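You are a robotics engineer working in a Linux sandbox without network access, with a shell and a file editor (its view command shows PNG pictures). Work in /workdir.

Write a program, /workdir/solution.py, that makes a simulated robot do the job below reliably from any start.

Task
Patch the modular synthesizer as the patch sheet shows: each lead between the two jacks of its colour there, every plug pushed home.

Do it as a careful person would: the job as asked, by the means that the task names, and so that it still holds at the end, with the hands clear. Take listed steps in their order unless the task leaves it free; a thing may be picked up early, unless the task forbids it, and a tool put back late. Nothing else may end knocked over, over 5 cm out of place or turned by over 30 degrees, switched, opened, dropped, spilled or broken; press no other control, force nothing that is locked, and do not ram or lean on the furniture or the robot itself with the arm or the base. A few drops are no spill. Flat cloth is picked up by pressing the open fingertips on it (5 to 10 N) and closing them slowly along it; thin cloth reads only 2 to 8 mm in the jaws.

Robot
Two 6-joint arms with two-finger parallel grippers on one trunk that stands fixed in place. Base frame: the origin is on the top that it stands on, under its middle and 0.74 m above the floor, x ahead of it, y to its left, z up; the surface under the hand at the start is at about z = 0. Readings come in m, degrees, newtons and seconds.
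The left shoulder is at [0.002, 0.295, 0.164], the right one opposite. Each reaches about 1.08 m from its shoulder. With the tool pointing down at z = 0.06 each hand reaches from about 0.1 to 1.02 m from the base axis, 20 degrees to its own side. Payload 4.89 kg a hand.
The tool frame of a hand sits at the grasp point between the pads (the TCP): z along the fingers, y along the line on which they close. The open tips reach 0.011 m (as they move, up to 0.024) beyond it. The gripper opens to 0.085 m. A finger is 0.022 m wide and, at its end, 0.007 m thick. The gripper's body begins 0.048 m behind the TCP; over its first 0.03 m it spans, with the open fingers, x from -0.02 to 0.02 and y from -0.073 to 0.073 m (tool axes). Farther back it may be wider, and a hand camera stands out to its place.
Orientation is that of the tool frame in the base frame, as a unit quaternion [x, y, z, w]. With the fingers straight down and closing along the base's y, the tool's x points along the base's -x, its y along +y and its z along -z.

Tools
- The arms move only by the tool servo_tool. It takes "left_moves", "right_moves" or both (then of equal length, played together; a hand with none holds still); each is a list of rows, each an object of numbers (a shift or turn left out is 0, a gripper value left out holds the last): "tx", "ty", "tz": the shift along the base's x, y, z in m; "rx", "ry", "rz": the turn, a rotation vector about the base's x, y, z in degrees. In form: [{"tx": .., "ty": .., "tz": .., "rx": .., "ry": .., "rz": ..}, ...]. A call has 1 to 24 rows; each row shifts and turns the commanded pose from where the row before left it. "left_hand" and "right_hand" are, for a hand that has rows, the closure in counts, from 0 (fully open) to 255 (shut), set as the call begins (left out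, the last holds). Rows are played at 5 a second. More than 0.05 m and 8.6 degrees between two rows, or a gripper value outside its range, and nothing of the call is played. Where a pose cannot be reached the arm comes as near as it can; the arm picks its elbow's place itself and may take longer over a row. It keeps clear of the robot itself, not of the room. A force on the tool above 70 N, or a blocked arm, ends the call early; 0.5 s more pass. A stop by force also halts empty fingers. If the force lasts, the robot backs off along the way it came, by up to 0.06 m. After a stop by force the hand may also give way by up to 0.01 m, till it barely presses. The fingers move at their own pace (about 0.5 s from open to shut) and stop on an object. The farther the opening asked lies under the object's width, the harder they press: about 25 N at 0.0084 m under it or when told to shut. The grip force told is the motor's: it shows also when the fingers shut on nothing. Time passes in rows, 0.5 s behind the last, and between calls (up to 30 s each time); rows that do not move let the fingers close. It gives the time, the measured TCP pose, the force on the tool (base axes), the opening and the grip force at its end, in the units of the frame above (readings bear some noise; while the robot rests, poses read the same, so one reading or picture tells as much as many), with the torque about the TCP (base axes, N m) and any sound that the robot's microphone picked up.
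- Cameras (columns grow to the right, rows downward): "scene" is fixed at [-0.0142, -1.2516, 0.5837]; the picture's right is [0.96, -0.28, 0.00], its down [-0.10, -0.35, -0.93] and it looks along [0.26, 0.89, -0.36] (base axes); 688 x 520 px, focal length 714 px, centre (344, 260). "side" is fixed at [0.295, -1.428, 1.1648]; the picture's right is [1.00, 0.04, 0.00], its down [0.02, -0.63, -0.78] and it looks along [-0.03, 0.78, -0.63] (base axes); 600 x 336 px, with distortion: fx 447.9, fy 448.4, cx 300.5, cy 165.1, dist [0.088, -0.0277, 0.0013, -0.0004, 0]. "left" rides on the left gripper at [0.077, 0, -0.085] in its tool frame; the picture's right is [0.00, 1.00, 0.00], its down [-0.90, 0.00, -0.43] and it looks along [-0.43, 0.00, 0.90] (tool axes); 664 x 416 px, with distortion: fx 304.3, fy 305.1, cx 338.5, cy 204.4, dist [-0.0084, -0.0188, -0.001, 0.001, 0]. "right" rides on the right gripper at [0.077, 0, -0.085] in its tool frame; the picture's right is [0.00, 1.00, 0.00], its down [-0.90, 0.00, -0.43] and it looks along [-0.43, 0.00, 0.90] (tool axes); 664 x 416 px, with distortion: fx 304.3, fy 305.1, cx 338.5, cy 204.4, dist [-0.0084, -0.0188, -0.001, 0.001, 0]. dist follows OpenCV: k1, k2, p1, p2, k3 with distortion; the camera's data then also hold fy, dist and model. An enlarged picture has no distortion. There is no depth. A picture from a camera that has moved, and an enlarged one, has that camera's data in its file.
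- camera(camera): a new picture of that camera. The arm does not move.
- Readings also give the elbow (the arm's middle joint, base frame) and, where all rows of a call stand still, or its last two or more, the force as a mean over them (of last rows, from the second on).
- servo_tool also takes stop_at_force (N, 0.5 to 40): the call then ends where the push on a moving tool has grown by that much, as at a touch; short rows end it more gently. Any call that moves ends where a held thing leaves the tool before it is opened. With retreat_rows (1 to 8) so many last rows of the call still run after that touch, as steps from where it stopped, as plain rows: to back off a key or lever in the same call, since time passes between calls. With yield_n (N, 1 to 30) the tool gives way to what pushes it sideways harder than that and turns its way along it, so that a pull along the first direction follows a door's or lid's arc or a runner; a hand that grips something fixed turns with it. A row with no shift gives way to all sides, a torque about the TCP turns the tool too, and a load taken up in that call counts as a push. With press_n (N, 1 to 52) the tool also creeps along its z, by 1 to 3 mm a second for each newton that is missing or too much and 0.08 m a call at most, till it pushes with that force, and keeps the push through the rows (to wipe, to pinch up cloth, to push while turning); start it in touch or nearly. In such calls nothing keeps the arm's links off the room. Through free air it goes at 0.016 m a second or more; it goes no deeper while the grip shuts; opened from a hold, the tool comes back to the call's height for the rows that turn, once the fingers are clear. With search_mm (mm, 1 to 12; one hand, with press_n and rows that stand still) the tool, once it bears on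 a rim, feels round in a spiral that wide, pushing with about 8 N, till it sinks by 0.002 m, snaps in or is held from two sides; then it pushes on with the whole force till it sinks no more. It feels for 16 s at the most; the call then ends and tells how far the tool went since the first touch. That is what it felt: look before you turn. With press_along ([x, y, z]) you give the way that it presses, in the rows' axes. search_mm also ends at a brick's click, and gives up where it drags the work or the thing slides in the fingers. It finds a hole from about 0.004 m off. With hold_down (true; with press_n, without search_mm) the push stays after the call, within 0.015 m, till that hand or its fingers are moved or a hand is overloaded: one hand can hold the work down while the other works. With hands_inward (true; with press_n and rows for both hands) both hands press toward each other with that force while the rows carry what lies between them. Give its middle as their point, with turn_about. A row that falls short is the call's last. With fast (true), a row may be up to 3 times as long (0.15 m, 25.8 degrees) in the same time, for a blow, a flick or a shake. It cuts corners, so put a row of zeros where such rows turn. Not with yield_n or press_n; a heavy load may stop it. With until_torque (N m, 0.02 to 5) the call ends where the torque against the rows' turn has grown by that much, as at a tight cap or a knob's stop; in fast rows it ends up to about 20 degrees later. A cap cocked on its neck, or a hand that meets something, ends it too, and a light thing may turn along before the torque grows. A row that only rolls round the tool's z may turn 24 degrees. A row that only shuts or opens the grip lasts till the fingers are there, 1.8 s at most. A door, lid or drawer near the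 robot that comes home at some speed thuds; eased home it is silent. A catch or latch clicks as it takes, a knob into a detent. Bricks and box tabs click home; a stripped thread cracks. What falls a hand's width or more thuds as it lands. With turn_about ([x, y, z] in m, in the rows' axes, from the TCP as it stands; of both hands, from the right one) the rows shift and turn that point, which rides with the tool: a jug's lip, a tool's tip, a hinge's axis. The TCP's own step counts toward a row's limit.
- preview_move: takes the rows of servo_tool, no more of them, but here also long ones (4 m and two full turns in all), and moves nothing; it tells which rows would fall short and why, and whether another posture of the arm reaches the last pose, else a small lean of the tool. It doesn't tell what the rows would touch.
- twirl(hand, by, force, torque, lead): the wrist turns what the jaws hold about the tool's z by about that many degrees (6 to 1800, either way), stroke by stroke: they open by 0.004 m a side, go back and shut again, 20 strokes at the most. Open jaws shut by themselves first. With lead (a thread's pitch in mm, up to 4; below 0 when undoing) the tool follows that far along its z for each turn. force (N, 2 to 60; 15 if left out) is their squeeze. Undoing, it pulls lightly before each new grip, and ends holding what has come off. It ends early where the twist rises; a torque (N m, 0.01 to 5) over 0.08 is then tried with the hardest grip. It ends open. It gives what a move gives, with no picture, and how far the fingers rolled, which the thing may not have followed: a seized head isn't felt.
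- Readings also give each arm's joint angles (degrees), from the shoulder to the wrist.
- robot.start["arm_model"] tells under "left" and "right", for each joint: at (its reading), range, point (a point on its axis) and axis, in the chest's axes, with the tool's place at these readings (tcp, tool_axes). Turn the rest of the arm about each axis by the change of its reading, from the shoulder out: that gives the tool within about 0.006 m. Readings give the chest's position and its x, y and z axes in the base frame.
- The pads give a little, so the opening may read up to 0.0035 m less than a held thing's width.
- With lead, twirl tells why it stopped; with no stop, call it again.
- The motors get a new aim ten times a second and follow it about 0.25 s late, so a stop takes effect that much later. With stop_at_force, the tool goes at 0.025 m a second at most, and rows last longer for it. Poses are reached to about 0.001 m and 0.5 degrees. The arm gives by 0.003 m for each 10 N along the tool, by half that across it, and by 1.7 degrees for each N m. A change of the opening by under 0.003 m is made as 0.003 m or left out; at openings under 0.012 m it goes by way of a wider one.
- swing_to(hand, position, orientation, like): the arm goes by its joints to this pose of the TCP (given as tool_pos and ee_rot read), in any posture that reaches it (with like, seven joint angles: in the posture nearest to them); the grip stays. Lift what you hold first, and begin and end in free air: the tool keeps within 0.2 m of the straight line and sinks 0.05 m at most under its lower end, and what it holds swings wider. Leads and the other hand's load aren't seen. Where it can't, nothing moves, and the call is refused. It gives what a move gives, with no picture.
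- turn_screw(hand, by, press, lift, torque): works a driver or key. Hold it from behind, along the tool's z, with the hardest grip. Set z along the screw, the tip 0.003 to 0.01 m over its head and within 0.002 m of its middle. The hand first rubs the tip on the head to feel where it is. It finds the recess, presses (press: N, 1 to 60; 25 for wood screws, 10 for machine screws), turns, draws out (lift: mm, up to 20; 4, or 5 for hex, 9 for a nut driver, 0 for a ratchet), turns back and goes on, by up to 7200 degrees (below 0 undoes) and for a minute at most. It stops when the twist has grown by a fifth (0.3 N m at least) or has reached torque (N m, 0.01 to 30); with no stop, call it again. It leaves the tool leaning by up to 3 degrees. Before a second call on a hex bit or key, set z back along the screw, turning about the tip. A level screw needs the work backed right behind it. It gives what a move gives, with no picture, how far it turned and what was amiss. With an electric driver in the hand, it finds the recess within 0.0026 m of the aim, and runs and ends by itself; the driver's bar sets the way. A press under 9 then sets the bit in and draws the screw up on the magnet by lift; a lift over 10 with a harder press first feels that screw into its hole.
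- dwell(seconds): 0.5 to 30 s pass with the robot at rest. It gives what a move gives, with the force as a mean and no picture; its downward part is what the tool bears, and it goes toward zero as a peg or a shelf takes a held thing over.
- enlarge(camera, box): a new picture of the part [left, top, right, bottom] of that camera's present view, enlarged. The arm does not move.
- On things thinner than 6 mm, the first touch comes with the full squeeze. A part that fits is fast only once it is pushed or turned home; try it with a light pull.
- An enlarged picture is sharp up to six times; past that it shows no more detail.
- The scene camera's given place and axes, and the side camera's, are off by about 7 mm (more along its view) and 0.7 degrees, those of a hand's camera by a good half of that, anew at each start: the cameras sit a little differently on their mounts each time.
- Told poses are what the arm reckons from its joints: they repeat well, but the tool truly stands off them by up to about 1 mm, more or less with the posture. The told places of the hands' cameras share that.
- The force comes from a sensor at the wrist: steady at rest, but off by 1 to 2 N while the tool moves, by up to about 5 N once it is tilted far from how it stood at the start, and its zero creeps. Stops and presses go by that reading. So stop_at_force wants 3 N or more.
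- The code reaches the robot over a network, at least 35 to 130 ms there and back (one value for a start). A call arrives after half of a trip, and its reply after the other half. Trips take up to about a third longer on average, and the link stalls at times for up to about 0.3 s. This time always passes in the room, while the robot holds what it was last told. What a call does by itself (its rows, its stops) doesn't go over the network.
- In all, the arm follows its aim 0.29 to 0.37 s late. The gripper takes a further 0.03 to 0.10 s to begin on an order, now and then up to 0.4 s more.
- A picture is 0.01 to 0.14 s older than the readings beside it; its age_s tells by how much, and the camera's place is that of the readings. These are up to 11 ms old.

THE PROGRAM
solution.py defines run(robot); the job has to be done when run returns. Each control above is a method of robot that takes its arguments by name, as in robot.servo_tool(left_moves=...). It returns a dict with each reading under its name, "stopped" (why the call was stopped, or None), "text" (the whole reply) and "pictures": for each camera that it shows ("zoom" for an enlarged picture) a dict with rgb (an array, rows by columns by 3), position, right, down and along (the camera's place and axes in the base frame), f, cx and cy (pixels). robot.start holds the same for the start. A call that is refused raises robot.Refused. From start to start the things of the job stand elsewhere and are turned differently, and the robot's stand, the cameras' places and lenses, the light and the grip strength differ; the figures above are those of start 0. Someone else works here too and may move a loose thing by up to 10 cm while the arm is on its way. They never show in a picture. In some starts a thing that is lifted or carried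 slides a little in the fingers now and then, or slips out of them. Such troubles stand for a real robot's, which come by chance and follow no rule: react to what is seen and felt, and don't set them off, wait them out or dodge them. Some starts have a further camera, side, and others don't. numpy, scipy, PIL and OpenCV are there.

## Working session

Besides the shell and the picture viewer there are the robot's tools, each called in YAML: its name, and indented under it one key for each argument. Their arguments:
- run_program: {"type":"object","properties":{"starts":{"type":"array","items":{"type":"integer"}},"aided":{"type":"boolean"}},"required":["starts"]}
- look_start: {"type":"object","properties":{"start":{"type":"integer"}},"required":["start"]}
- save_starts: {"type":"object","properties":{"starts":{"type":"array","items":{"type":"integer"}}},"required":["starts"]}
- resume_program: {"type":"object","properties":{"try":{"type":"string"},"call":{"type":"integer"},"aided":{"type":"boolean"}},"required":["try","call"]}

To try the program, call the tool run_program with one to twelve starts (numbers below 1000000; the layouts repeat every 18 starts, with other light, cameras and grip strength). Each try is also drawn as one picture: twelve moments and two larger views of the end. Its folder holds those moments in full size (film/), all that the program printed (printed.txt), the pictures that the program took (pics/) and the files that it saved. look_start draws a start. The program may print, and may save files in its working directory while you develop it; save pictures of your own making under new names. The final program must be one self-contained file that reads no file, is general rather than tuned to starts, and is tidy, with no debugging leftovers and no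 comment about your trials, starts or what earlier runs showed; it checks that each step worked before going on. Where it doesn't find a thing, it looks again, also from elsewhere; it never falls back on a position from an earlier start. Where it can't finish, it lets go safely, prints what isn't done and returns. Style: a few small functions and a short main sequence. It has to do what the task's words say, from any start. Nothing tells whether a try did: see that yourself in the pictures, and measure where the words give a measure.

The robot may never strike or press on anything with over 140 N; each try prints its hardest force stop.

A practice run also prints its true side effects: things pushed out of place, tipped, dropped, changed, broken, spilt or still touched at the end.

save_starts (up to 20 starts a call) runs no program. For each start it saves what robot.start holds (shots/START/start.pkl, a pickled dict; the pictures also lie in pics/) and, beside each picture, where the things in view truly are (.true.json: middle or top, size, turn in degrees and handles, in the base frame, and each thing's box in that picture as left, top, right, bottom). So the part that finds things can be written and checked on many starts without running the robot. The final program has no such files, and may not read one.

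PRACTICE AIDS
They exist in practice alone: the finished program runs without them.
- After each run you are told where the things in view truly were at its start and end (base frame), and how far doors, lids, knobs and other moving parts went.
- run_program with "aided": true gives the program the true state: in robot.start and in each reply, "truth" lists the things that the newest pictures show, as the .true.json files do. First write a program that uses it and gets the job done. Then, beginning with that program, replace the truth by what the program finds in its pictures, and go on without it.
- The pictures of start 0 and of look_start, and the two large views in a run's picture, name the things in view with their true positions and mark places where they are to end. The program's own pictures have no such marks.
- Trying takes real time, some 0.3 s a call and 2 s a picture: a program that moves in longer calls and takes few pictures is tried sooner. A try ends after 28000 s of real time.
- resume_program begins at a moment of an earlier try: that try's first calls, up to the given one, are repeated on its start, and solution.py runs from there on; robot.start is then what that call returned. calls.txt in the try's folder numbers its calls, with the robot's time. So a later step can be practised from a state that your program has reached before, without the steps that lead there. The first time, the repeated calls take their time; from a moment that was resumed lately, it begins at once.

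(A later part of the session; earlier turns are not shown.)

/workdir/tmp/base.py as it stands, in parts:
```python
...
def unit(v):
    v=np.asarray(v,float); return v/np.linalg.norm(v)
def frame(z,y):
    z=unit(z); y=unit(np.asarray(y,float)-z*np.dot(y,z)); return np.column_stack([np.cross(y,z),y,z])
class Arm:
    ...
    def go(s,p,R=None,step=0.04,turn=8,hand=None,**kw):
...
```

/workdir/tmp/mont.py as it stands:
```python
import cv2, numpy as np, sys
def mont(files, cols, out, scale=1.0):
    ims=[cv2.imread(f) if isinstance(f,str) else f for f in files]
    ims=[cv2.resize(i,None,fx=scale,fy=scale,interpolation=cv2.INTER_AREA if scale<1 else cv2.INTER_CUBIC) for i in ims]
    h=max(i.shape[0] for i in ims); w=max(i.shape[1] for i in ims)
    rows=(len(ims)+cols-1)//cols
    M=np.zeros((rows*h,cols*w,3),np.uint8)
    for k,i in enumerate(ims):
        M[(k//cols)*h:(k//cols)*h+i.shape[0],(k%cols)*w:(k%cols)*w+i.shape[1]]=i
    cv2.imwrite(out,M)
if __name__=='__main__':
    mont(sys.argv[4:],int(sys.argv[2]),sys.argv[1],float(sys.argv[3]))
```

View /workdir/tmp/a.png

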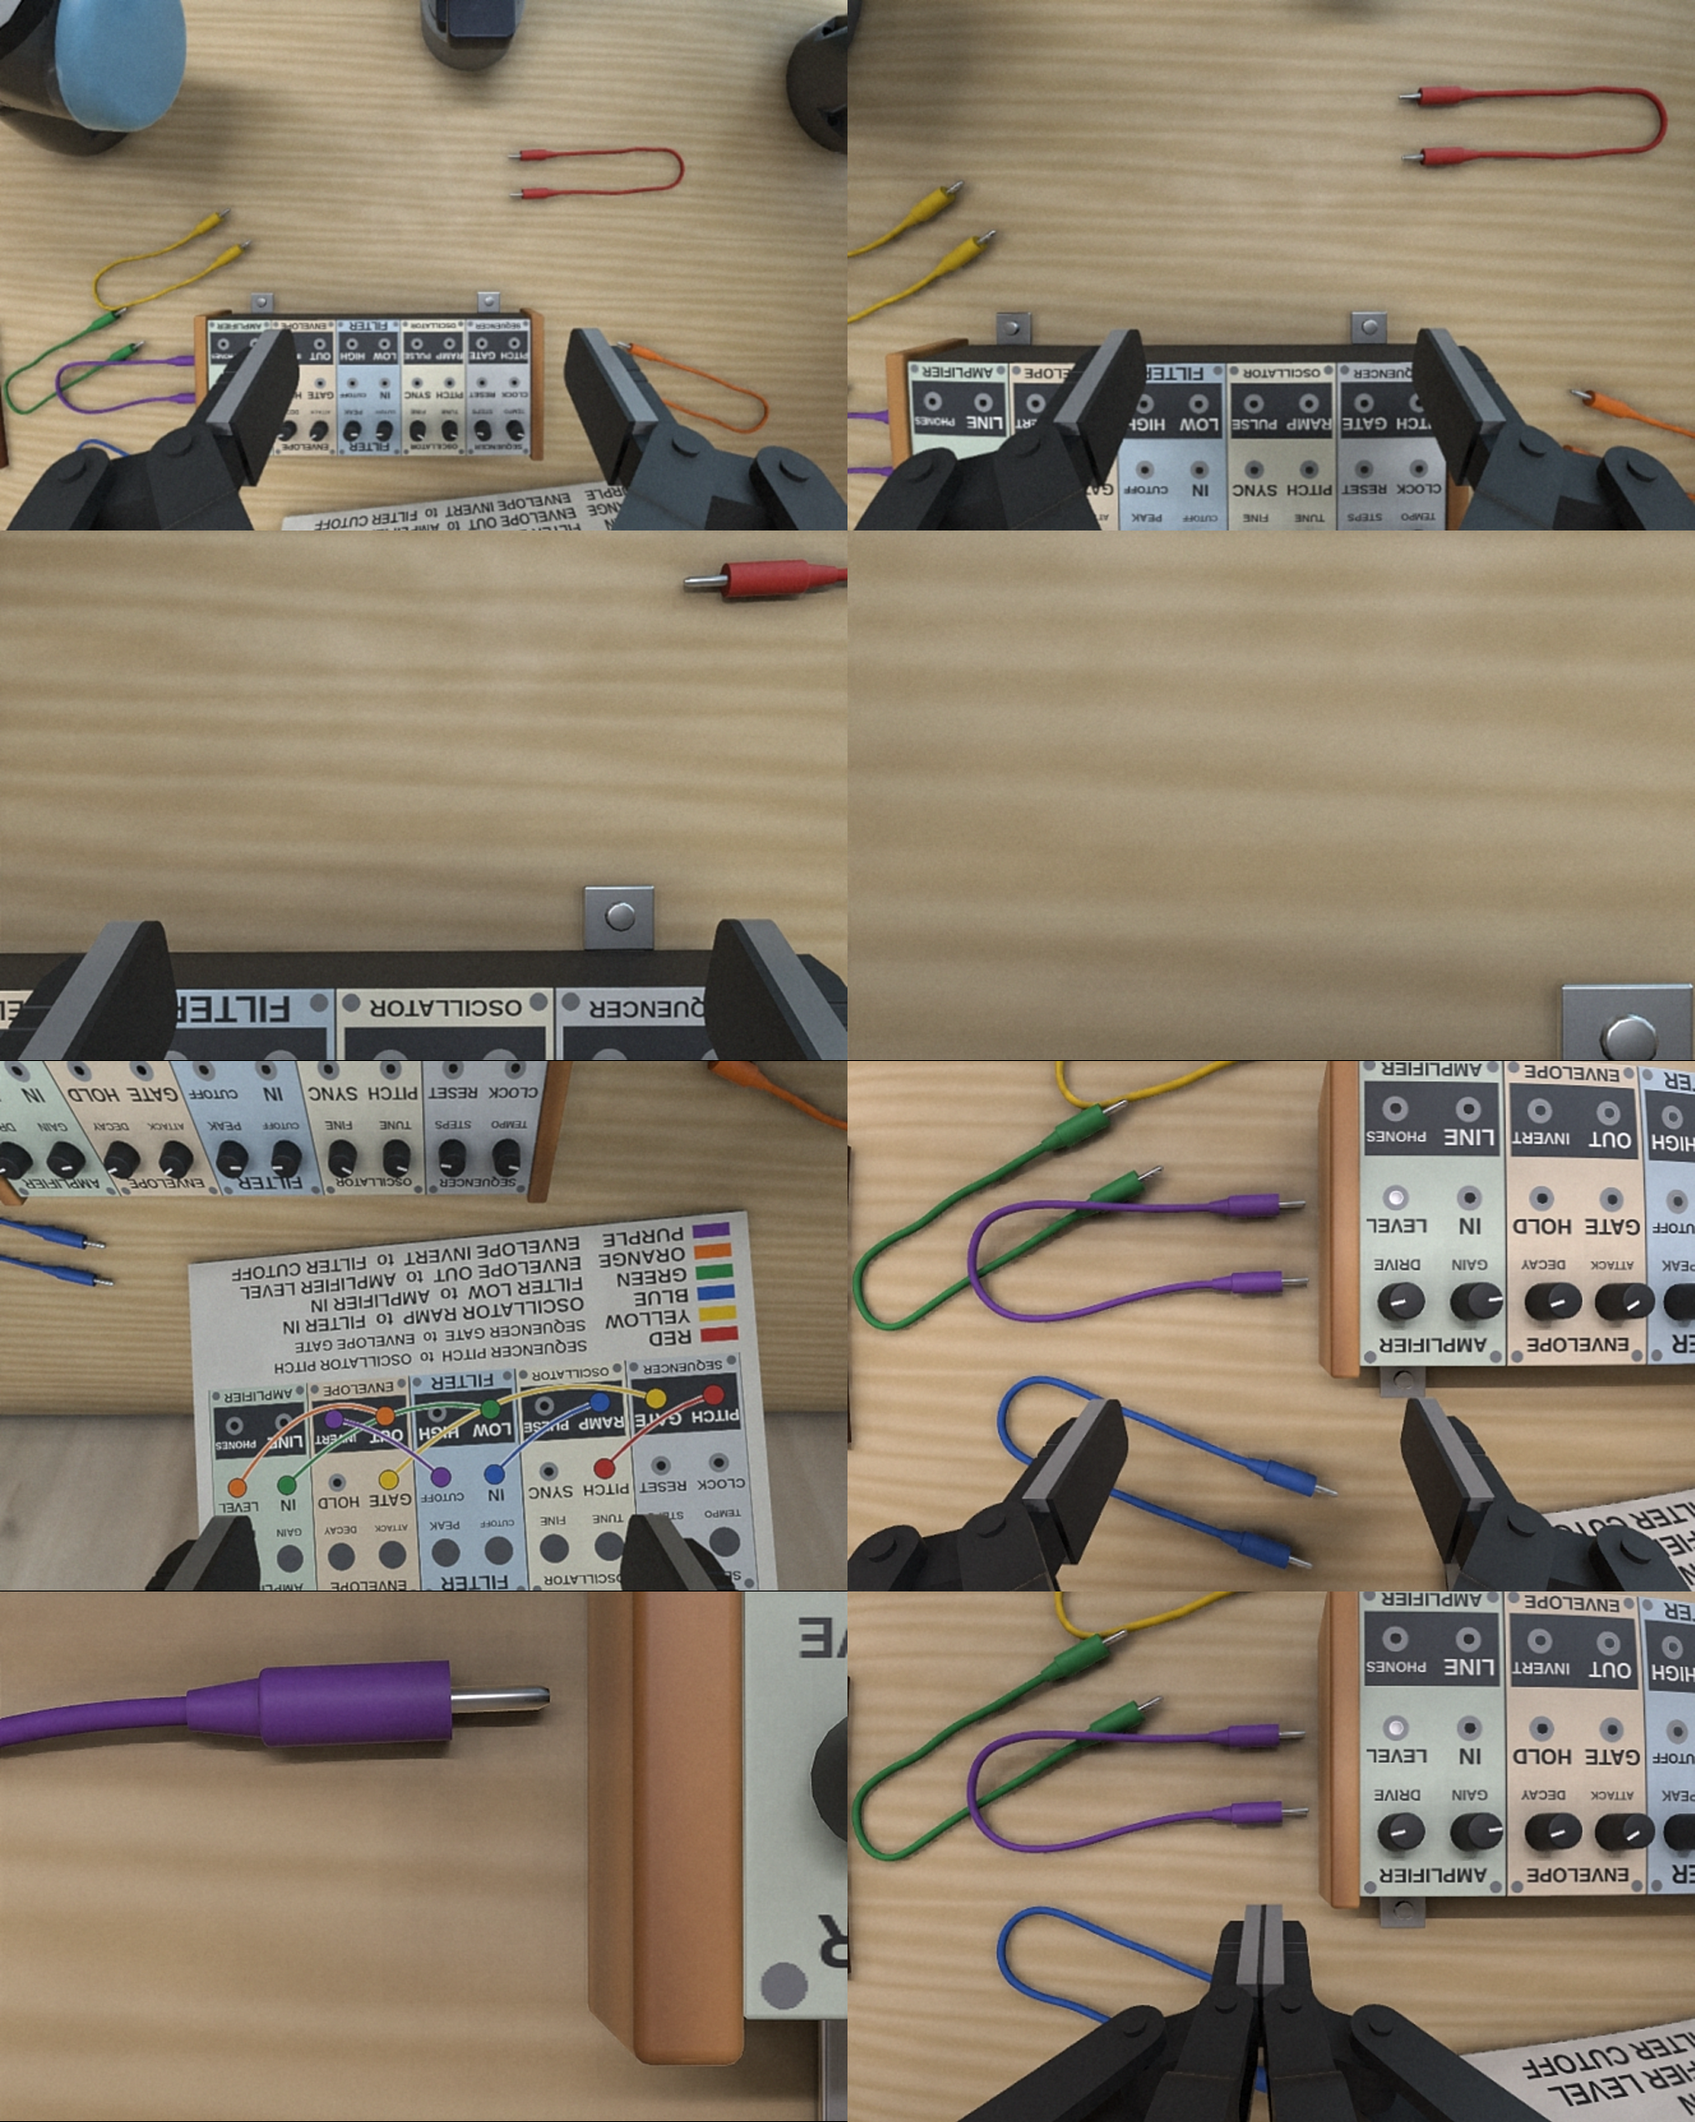

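```bash
cd /workdir; cat >> tmp/base.py <<'E'
LOG=[]
def shot(robot,cam,box=None,tag=''):
    r=robot.camera(camera=cam) if box is None else robot.enlarge(camera=cam,box=[int(b) for b in box])
    p=r['pictures'][cam if box is None else 'zoom']
    LOG.append((tag,cam,p,{k:v for k,v in r.items() if k not in('pictures',)}))
    return p
def dump():
    pickle.dump(LOG,open('log.pkl','wb'))
CAMZ=unit([-0.43,0,0.9]); CAMP=np.array([0.077,0,-0.085])
def look(eye,at,right):
    C=frame(np.array(at,float)-eye,right)      # cols: cross(right,along), right, along
    T=frame(CAMZ,[0,1,0])
    R=C@T.T
    return np.array(eye)-R@CAMP,R
E
cat tmp/base.py > solution.py; cat >> solution.py <<'E'
def run(robot):
    L=Arm(robot,'left'); Rr=Arm(robot,'right')
    c=np.array([0.35,-0.10,0.05])
    Rr.go([0.45,-0.55,0.35])
    L.go([0.35,0.0,0.35],hand=255)
    for eye,at,right in [((0.39,-0.1,0.33),(0.39,-0.1,0),(0,1,0)),((0.25,-0.1,0.28),c+[.03,0,0],(0,1,0)),((0.35,0.05,0.28),c,(-1,0.5,0)),((0.35,-0.25,0.3),c,(1,0.5,0)),((0.42,-0.05,0.22),(0.38,-0.08,0.05),(0,1,0)),((0.22,-0.1,0.15),c,(0,1,0))]:
        r=L.go(*look(np.array(eye),at,right)); r=robot.dwell(seconds=0.7); print(r['left_joint angles'],r['left_tool_pos'],L.p)
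        shot(robot,'left'); shot(robot,'left',[120,40,560,316]); 
    shot(robot,'left',[282,215,392,325],'tips')
    L.go([0.35,0.1,0.3],frame([0,0,-1],[0,1,0]),hand=205)
    robot.dwell(seconds=1)
    shot(robot,'left',[262,215,422,335],'tips')
    # the right camera looks at the left gripper
    for eye,at,right in [((0.35,-0.22,0.38),(0.35,0.1,0.39),(-1,0,0))]:
        r=Rr.go(*look(np.array(eye),at,right)); r=robot.dwell(seconds=0.7); print(r['right_joint angles'],r['right_tool_pos'],Rr.p)
        shot(robot,'right'); shot(robot,'right',[180,60,490,330])
        L.go(L.p,frame([0,0,-1],[1,0,0])); r=robot.dwell(seconds=0.7); print(r['left_grip_width'])
        shot(robot,'right'); shot(robot,'right',[180,60,490,330])
        L.go(L.p,hand=150); r=robot.dwell(seconds=0.7); print(r['left_grip_width'])
        shot(robot,'right',[180,60,490,330])
    for h in (160,170,180,190,200,210,220,230,240,255):
        L.go(L.p,hand=h); r=robot.dwell(seconds=0.7); print(h,r['left_grip_width'],r['left_finger_force'])
    shot(robot,'scene'); shot(robot,'side')
    dump()
E
```

```text
(no output)
```

run_program:
  starts: [0]

```text
start 0: the program ran to its end; ended at 71 s after 63 calls; force stops 0; side effects: none; picture: runs/003_start0/film.png
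truly, at the start (base frame, m): red patch lead middle [0.156, 0.16, 0.003]; yellow patch lead middle [0.265, -0.345, 0.003]; yellow plug middle [0.207, -0.272, 0.006], turned -169.0 degrees; yellow plug middle [0.241, -0.25, 0.006], turned 42.0 degrees; blue patch lead middle [0.482, -0.374, 0.003]; blue plug middle [0.496, -0.278, 0.006], turned 60.0 degrees; blue plug middle [0.534, -0.292, 0.006], turned 131.0 degrees; green patch lead middle [0.373, -0.461, 0.003]; green plug middle [0.31, -0.387, 0.006], turned 169.0 degrees; green plug middle [0.345, -0.368, 0.006], turned -172.0 degrees; orange patch lead middle [0.398, 0.259, 0.003]; orange plug middle [0.382, 0.164, 0.006], turned -1.0 degrees; purple patch lead middle [0.381, -0.389, 0.007]; purple plug middle [0.353, -0.296, 0.006], turned 175.0 degrees; purple plug middle [0.393, -0.295, 0.006], turned 23.0 degrees; patch sheet middle [0.594, 0.02, 0.133], turned -84.0 degrees
truly, at the end (base frame, m): red patch lead middle [0.156, 0.16, 0.003]; yellow patch lead middle [0.265, -0.345, 0.003]; yellow plug middle [0.207, -0.272, 0.006], turned -169.0 degrees; yellow plug middle [0.241, -0.25, 0.006], turned 42.0 degrees; blue patch lead middle [0.482, -0.374, 0.003]; blue plug middle [0.496, -0.278, 0.006], turned 60.0 degrees; blue plug middle [0.534, -0.292, 0.006], turned 131.0 degrees; green patch lead middle [0.373, -0.461, 0.003]; green plug middle [0.31, -0.387, 0.006], turned 169.0 degrees; green plug middle [0.345, -0.368, 0.006], turned -172.0 degrees; orange patch lead middle [0.398, 0.259, 0.003]; purple patch lead middle [0.381, -0.389, 0.007]; purple plug middle [0.353, -0.296, 0.006], turned 175.0 degrees; purple plug middle [0.393, -0.295, 0.006], turned 23.0 degrees; patch sheet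 middle [0.594, 0.02, 0.133], turned -84.0 degrees
[37.0, 29.0, 0.0, 70.1, 78.2, 74.9, 34.1] [0.4227, -0.1003, 0.2198] [ 0.42283383 -0.1         0.22010942]
[50.4, 13.4, 0.0, 97.6, 113.6, 93.0, 50.2] [0.333, -0.1009, 0.2005] [ 0.33265637 -0.1         0.20048947]
[11.3, 1.1, 0.0, 135.9, 136.9, 32.6, 75.2] [0.3622, 0.0154, 0.1718] [0.36268356 0.01533745 0.17141071]
[51.5, 70.3, 0.0, 3.3, 23.3, 89.8, 10.9] [0.3618, -0.1756, 0.1861] [ 0.36293834 -0.21933845  0.19024359]
[19.9, 24.4, 0.0, 103.6, 102.0, 48.6, 29.7] [0.4258, -0.0248, 0.1033] [ 0.42715508 -0.06860445  0.10705453]
[49.3, 14.6, 0.0, 133.8, 184.2, 95.9, 54.8] [0.326, -0.0562, 0.1045] [ 0.32712105 -0.1         0.10902342]
[-9.6, -30.2, 0.0, 117.5, 66.8, 25.8, -112.5] [0.3499, -0.112, 0.4159] [ 0.35       -0.1111886   0.41625022]
0.0169
0.0348
160 0.032 0.1
170 0.0281 0.0
180 0.0247 0.1
190 0.0221 0.1
200 0.0187 0.1
210 0.0148 0.0
220 0.0117 0.1
230 0.0075 0.0
240 0.0047 0.0
255 0.0 19.9
```

```bash
cd /workdir; ls runs/003_start0 runs/003_start0/pics | grep -v json | tr '\n' ' '; python3 - <<'E'
import pickle,sys,cv2
sys.path.insert(0,'tmp')
from mont import mont
L=pickle.load(open('runs/003_start0/log.pkl','rb'))
print(len(L))
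ims=[l[2]['rgb'][...,::-1].copy() for l in L]
mont([ims[i] for i in (0,1,3,9,11,12)],2,'tmp/a.png',1.2)
mont([ims[i] for i in (13,14,15,16,17,18)],2,'tmp/b.png',1.2)
E
```

```text
runs/003_start0: calls.txt film film.png log.pkl pics printed.txt solution.py  runs/003_start0/pics: 000_left.png 000_right.png 000_scene.png 000_side.png 006_left.png 007_zoom.png 010_left.png 011_zoom.png 015_left.png 016_zoom.png 020_left.png 021_zoom.png 025_left.png 026_zoom.png 029_left.png 030_zoom.png 031_zoom.png 035_zoom.png 039_right.png 040_zoom.png 044_right.png 045_zoom.png 048_zoom.png 074_scene.png 075_side.png 21
```

View /workdir/tmp/a.png

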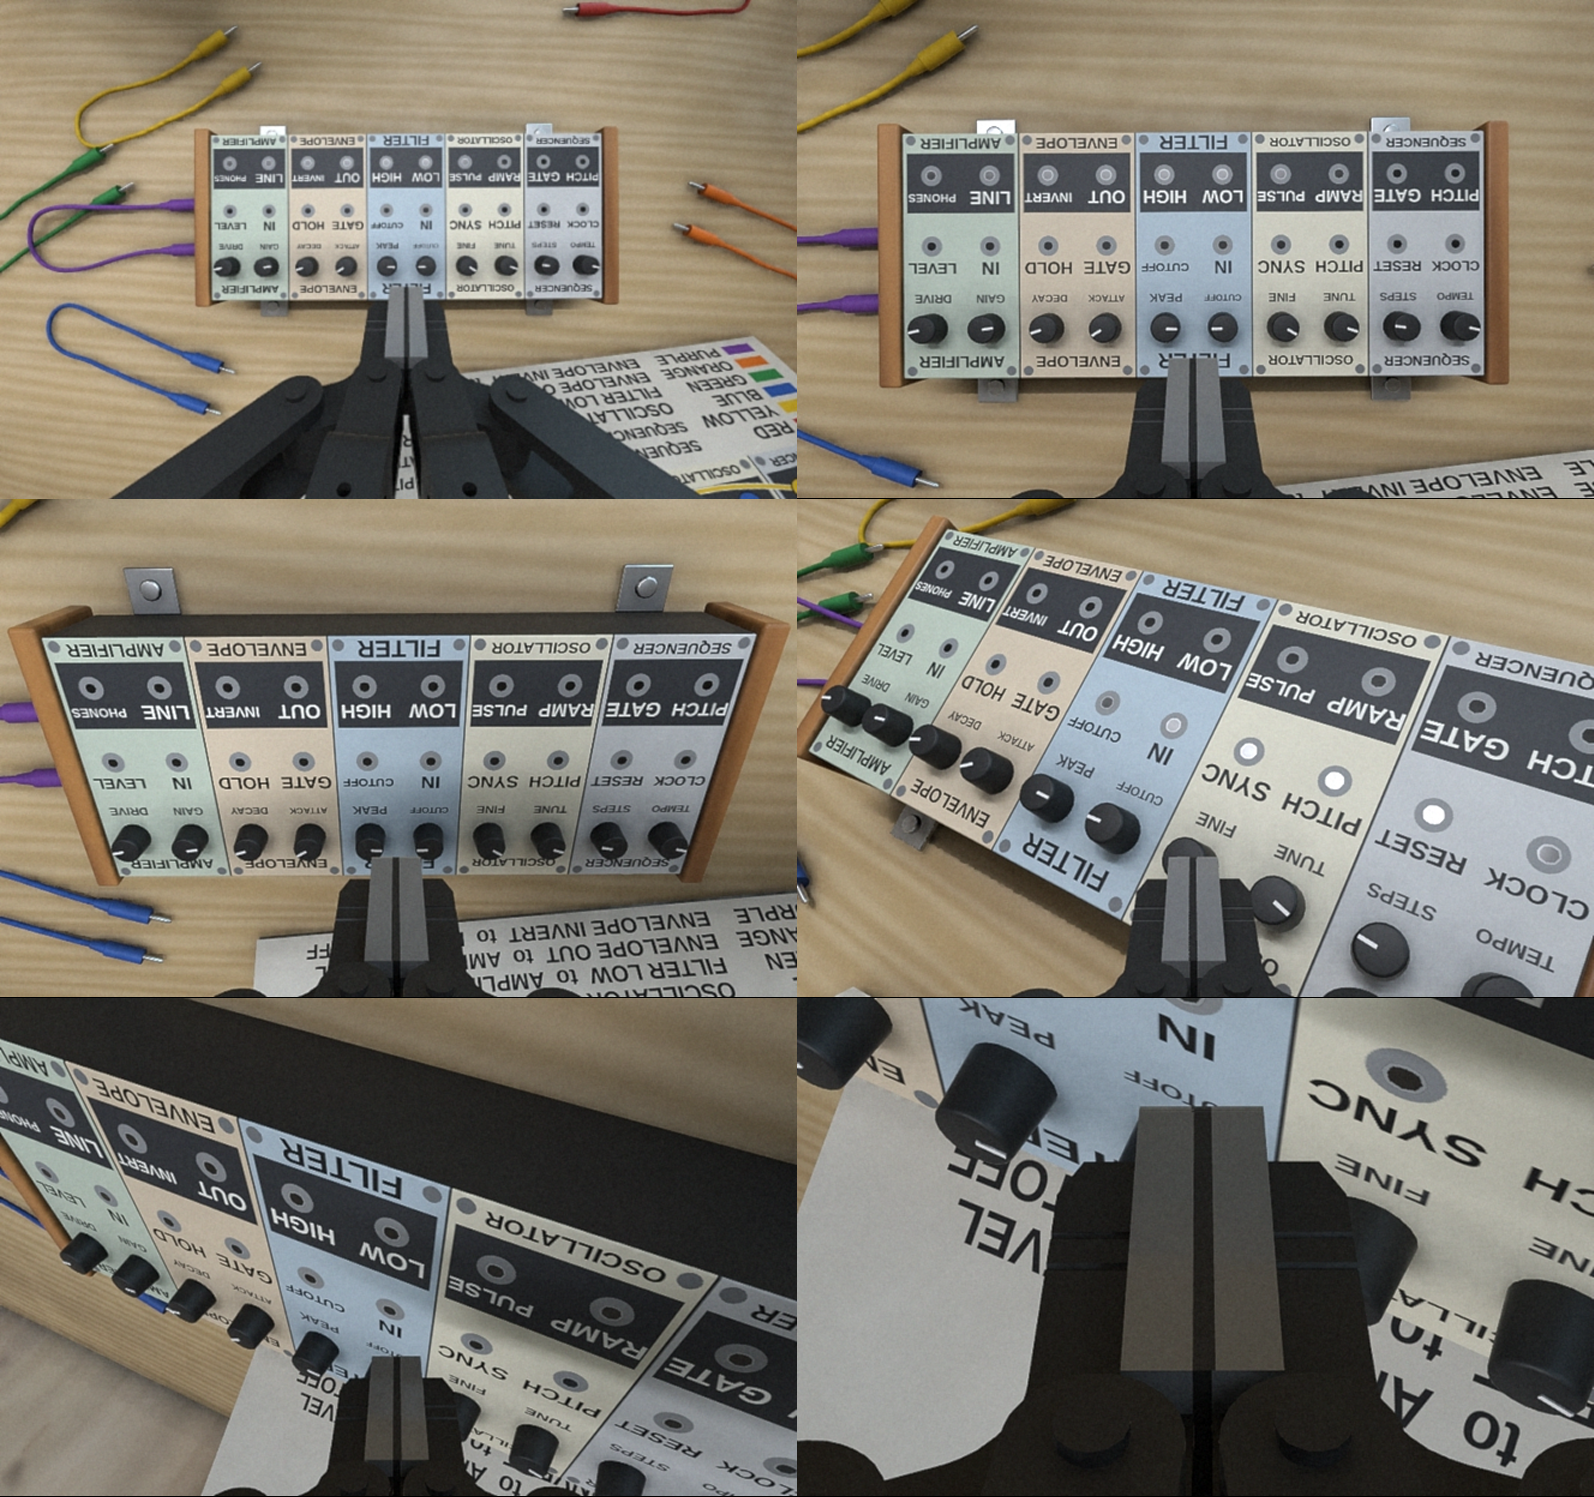

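View /workdir/tmp/b.png

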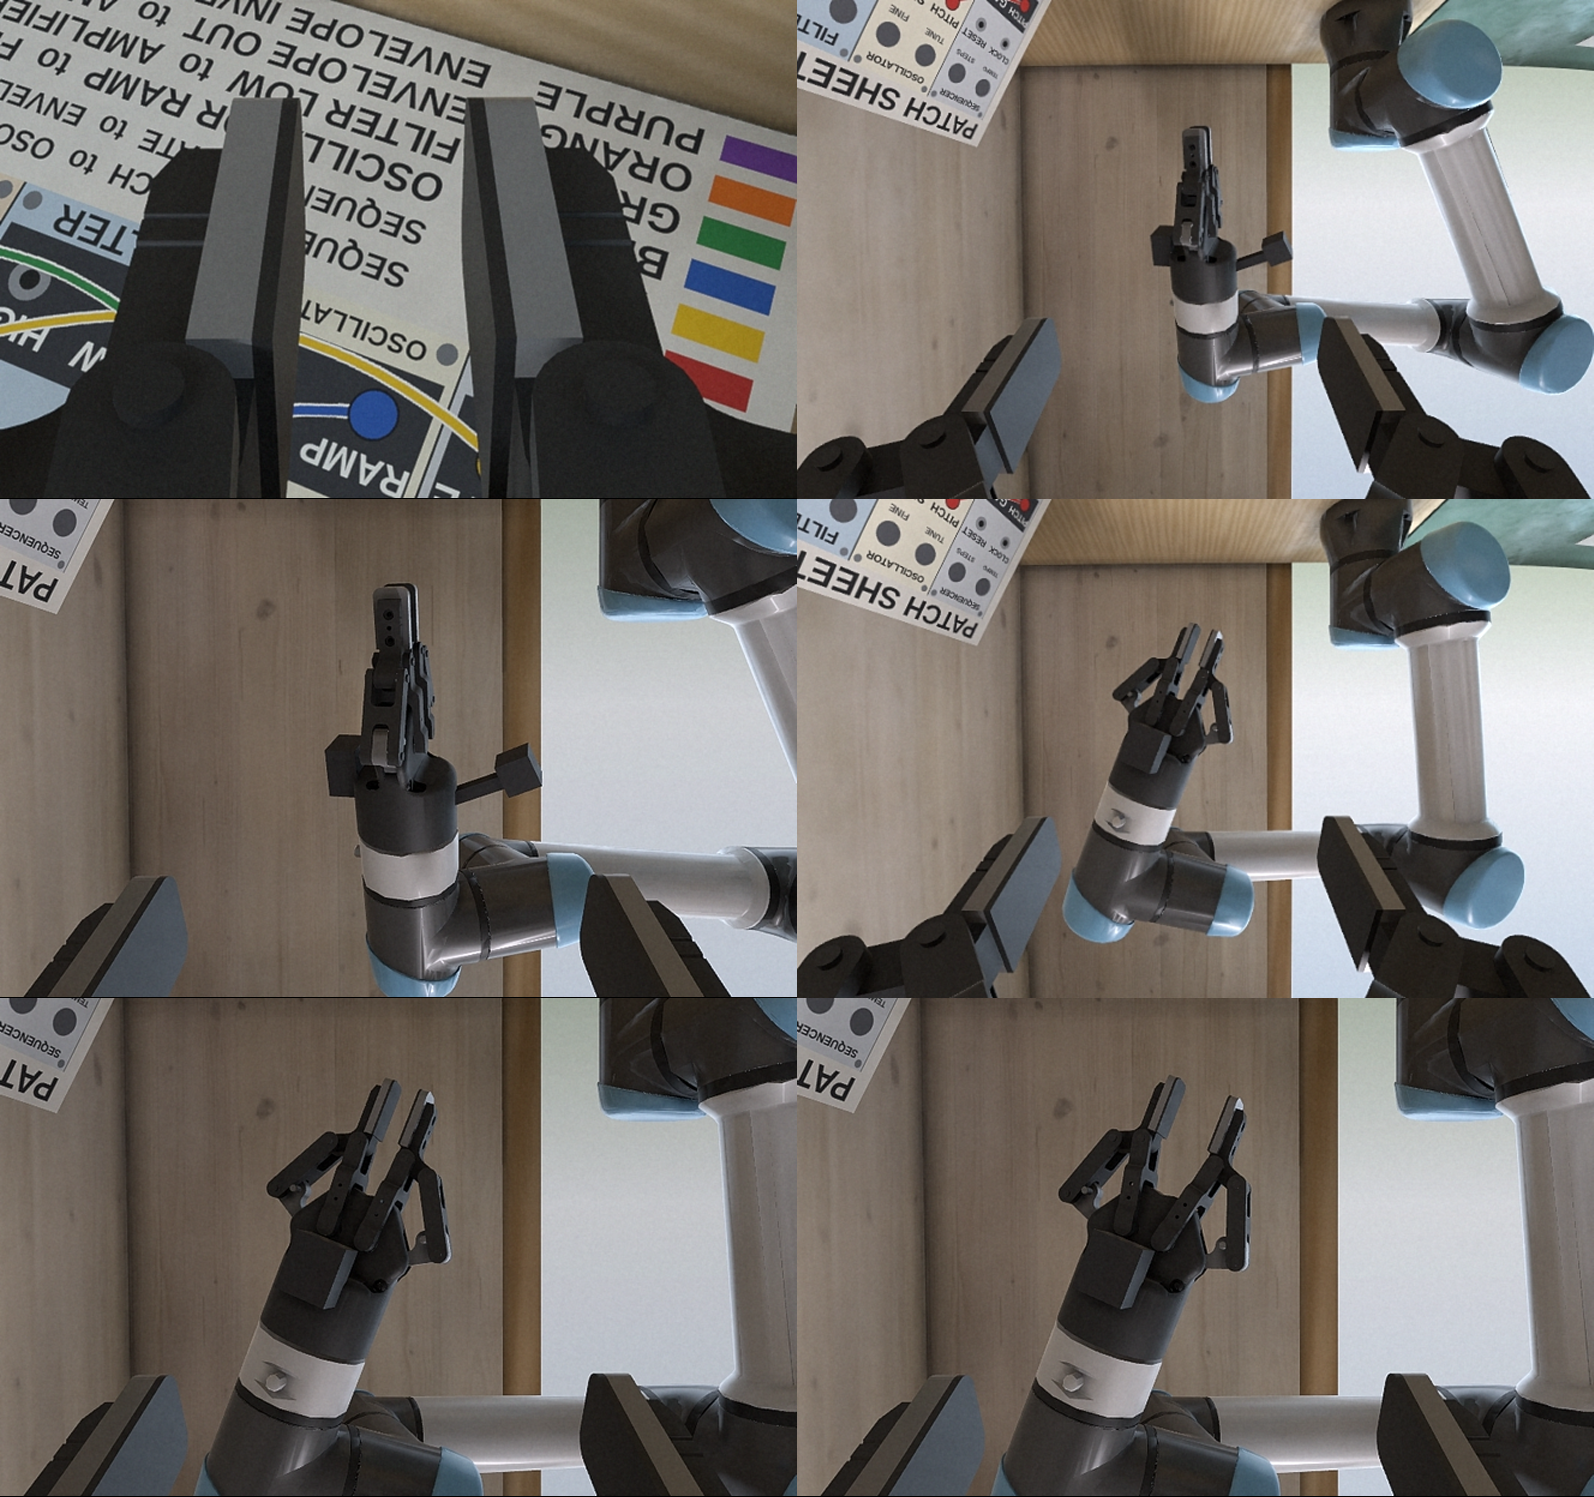

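```bash
cd /workdir
cat > tmp/kin.py <<'E'
import numpy as np, pickle
from scipy.spatial.transform import Rotation as Rot
UP=np.array([0,0,1.])
def fk(side,q):
    s=1 if side=='left' else -1
    a=np.radians(q)
    h=np.array([np.cos(a[0]),-s*np.sin(a[0]),0]); n=np.cross(UP,h)
    sh=np.array([0.06,0.42*s,0.164])
    d=lambda t: h*np.sin(t)+UP*np.cos(t)
    el=sh+0.425*d(a[1]); w1=el+0.392*d(a[1]+a[2])
    phi=a[1]+a[2]-a[3]
    u=h*np.cos(phi)-UP*np.sin(phi); dn=-UP*np.cos(phi)-h*np.sin(phi)
    W=w1-s*0.134*n+0.1*u
    z=dn*np.sin(a[4])-s*n*np.cos(a[4])
    x0=-u; y0=np.cross(z,x0)
    t=-s*a[5]
    x=x0*np.cos(t)+y0*np.sin(t)
    return W+0.242*z,np.column_stack([x,np.cross(z,x),z])
if __name__=='__main__':
    L=pickle.load(open('runs/003_start0/log.pkl','rb'))
    d=pickle.load(open('shots/0/start.pkl','rb'))
    print(L[0][3].keys())
    for r in [d]+[l[3] for l in L[::2]]:
        for side in('left','right'):
            if side+'_joint angles' not in r: continue
            q=np.delete(r[side+'_joint angles'],2)
            p,R=fk(side,q)
            print(side,q,np.round(p-r[side+'_tool_pos'],4),np.round(Rot.from_matrix(R@Rot.from_quat(r[side+'_ee_rot']).as_matrix().T).as_rotvec(degrees=True),2))
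E
python3 tmp/kin.py
```

```text
dict_keys(['stopped', 'text', 'taken'])
left [25.  17.  67.2 84.2 90.  25.1] [0.0004 0.0003 0.    ] [-0.    0.   -0.01]
right [-13.6  -2.5  89.4  87.   90.1 -13.6] [-0.0001 -0.0006  0.0002] [-0.01  0.04 -0.11]
```

```bash
cd /workdir; python3 - <<'E'
import sys; sys.path.insert(0,'tmp')
from kin import *
print(fk('left',[37.0, 29.0, 70.1, 78.2, 74.9, 34.1])[0],fk('left',[11.3, 1.1, 135.9, 136.9, 32.6, 75.2])[0],fk('right',[-9.6, -30.2, 117.5, 66.8, 25.8, -112.5]))
np.set_printoptions(precision=4,suppress=True,linewidth=200)
for s in range(18):
    d=pickle.load(open(f'shots/{s}/start.pkl','rb'))
    for side in('left','right')[:1+(s<3)]:
        R=Rot.from_quat(d[side+'_ee_rot']).as_matrix(); c=d['pictures'][side]
        print(s,side,R.T@(c['position']-d[side+'_tool_pos']),R.T@c['along'],c['f'],c.get('fy'),c['cx'],c['cy'],c.get('dist'), list(d['pictures']))
E
```

```text
[ 0.42313881 -0.10036815  0.21976999] [0.36179473 0.01514271 0.17167416] (array([ 0.34995996, -0.11216825,  0.41610592]), array([[-8.46980044e-04, -9.99999631e-01, -1.41610358e-04],
       [-4.07668834e-01,  2.15978805e-04,  9.13129824e-01],
       [-9.13129457e-01,  8.31132868e-04, -4.07668867e-01]]))
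0 left [ 0.0777  0.0004 -0.0852] [-0.4304 -0.0006  0.9026] 304.3 305.1 338.5 204.4 [-0.0084 -0.0188 -0.001   0.001   0.    ] ['scene', 'right', 'left', 'side']
0 right [ 0.0757 -0.     -0.0847] [-0.4296 -0.0003  0.903 ] 304.3 305.1 338.5 204.4 [-0.0084 -0.0188 -0.001   0.001   0.    ] ['scene', 'right', 'left', 'side']
1 left [ 0.0764 -0.0014 -0.085 ] [-0.4318  0.0019  0.902 ] 304.3 305.1 338.5 204.4 [-0.0084 -0.0188 -0.001   0.001   0.    ] ['scene', 'right', 'left', 'side']
1 right [ 0.0772  0.0012 -0.0845] [-0.4307  0.0021  0.9025] 304.3 305.1 338.5 204.4 [-0.0084 -0.0188 -0.001   0.001   0.    ] ['scene', 'right', 'left', 'side']
2 left [ 0.078   0.0009 -0.0845] [-0.431  -0.0003  0.9023] 304.3 305.1 338.5 204.4 [-0.0084 -0.0188 -0.001   0.001   0.    ] ['scene', 'right', 'left', 'side']
2 right [ 0.077  -0.0008 -0.0847] [-0.4291 -0.0008  0.9033] 304.3 305.1 338.5 204.4 [-0.0084 -0.0188 -0.001   0.001   0.    ] ['scene', 'right', 'left', 'side']
3 left [ 0.0768  0.0008 -0.0848] [-0.4312 -0.0009  0.9022] 304.3 305.1 338.5 204.4 [-0.0084 -0.0188 -0.001   0.001   0.    ] ['scene', 'right', 'left', 'side']
4 left [ 0.0776 -0.0005 -0.0853] [-0.4298  0.0002  0.9029] 304.3 305.1 338.5 204.4 [-0.0084 -0.0188 -0.001   0.001   0.    ] ['scene', 'right', 'left', 'side']
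5 left [ 0.0771  0.0005 -0.085 ] [-0.4294  0.0001  0.9031] 304.3 305.1 338.5 204.4 [-0.0084 -0.0188 -0.001   0.001   0.    ] ['scene', 'right', 'left', 'side']
6 left [ 0.0766 -0.0008 -0.0851] [-0.4292 -0.0012  0.9032] 304.3 305.1 338.5 204.4 [-0.0084 -0.0188 -0.001   0.001   0.    ] ['scene', 'right', 'left', 'side']
7 left [ 0.0777  0.0003 -0.0852] [-0.4299  0.0008  0.9029] 304.3 305.1 338.5 204.4 [-0.0084 -0.0188 -0.001   0.001   0.    ] ['scene', 'right', 'left', 'side']
8 left [ 0.0775 -0.001  -0.0853] [-0.431  -0.0002  0.9024] 304.3 305.1 338.5 204.4 [-0.0084 -0.0188 -0.001   0.001   0.    ] ['scene', 'right', 'left', 'side']
9 left [ 0.0772  0.0009 -0.0853] [-0.4309 -0.0007  0.9023] 304.3 305.1 338.5 204.4 [-0.0084 -0.0188 -0.001   0.001   0.    ] ['scene', 'right', 'left', 'side']
10 left [ 0.0764  0.0005 -0.0849] [-0.4315  0.      0.9021] 304.3 305.1 338.5 204.4 [-0.0084 -0.0188 -0.001   0.001   0.    ] ['scene', 'right', 'left', 'side']
11 left [ 0.0763 -0.0006 -0.0849] [-0.4299  0.0009  0.9029] 304.3 305.1 338.5 204.4 [-0.0084 -0.0188 -0.001   0.001   0.    ] ['scene', 'right', 'left', 'side']
12 left [ 0.076   0.0009 -0.0853] [-0.4313 -0.0001  0.9021] 304.3 305.1 338.5 204.4 [-0.0084 -0.0188 -0.001   0.001   0.    ] ['scene', 'right', 'left', 'side']
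13 left [ 0.0765  0.0007 -0.085 ] [-0.4301  0.0022  0.9028] 304.3 305.1 338.5 204.4 [-0.0084 -0.0188 -0.001   0.001   0.    ] ['scene', 'right', 'left', 'side']
14 left [ 0.0759 -0.0002 -0.0852] [-0.4295 -0.0002  0.9031] 304.3 305.1 338.5 204.4 [-0.0084 -0.0188 -0.001   0.001   0.    ] ['scene', 'right', 'left', 'side']
15 left [ 0.0762 -0.0006 -0.0851] [-0.4294  0.      0.9032] 304.3 305.1 338.5 204.4 [-0.0084 -0.0188 -0.001   0.001   0.    ] ['scene', 'right', 'left', 'side']
16 left [ 0.0773 -0.0007 -0.0851] [-0.4311 -0.0019  0.9023] 304.3 305.1 338.5 204.4 [-0.0084 -0.0188 -0.001   0.001   0.    ] ['scene', 'right', 'left', 'side']
17 left [ 0.0775  0.001  -0.085 ] [-0.4303  0.0002  0.9027] 304.3 305.1 338.5 204.4 [-0.0084 -0.0188 -0.001   0.001   0.    ] ['scene', 'right', 'left', 'side']
```

```bash
cd /workdir; cat > tmp/cam.py <<'E'
import numpy as np, cv2
from scipy.spatial.transform import Rotation as Rot
class View:
    def __init__(s,pic,fix=np.zeros(6)):
        s.pic=pic; s.rgb=pic['rgb']
        u,_,vt=np.linalg.svd(np.array([pic['right'],pic['down'],pic['along']]))
        M=u@vt
        s.pos=pic['position']+fix[:3]@M
        s.M=Rot.from_rotvec(fix[3:]).as_matrix()@M
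        s.f=np.array([pic['f'],pic.get('fy',pic['f'])]); s.c=np.array([pic['cx'],pic['cy']])-0.5
        s.dist=np.asarray(pic.get('dist',np.zeros(5)),float)
    def project(s,P):
        c=(np.asarray(P)-s.pos)@s.M.T
        z=np.maximum(c[...,2],1e-3); x=np.clip(c[...,0]/z,-2,2); y=np.clip(c[...,1]/z,-2,2)
        k1,k2,p1,p2,k3=s.dist; r=x*x+y*y; rr=np.minimum(r,2); g=1+rr*(k1+rr*(k2+rr*k3))
        return np.stack([x*g+2*p1*x*y+p2*(r+2*x*x),y*g+p1*(r+2*y*y)+2*p2*x*y],-1)*s.f+s.c
    def sample(s,P,img=None):
        uv=s.project(P).astype(np.float32); sh=uv.shape[:-1]
        uv=uv.reshape(-1,sh[-1],2)
        o=cv2.remap(s.rgb if img is None else img,uv[...,0],uv[...,1],cv2.INTER_LINEAR)
        return o.reshape(sh+o.shape[2:])
def grid(c,ex,ey,w,h,res):
    a=(np.arange(int(w/res))-(int(w/res)-1)/2)*res; b=(np.arange(int(h/res))-(int(h/res)-1)/2)*res
    return np.asarray(c)+a[None,:,None]*np.asarray(ex)+b[:,None,None]*np.asarray(ey)
E
python3 - <<'E'
import sys,pickle; sys.path.insert(0,'tmp')
from cam import *
L=pickle.load(open('runs/003_start0/log.pkl','rb'))
out=[]
for i in (1,3):
    v=View(L[i][2]); o=v.sample(grid([0.36,-0.10,0.05],[0,-1,0],[-1,0,0],0.36,0.16,0.0002))[...,::-1].copy()
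    for k in range(0,1800,50): cv2.line(o,(k,0),(k,20 if k%250 else 50),(0,0,255),1)
    for k in range(0,800,50): cv2.line(o,(0,k),(20 if k%250 else 50,k),(0,0,255),1)
    out.append(o)
cv2.imwrite('tmp/a.png',np.vstack(out))
E
```

```text
(no output)
```

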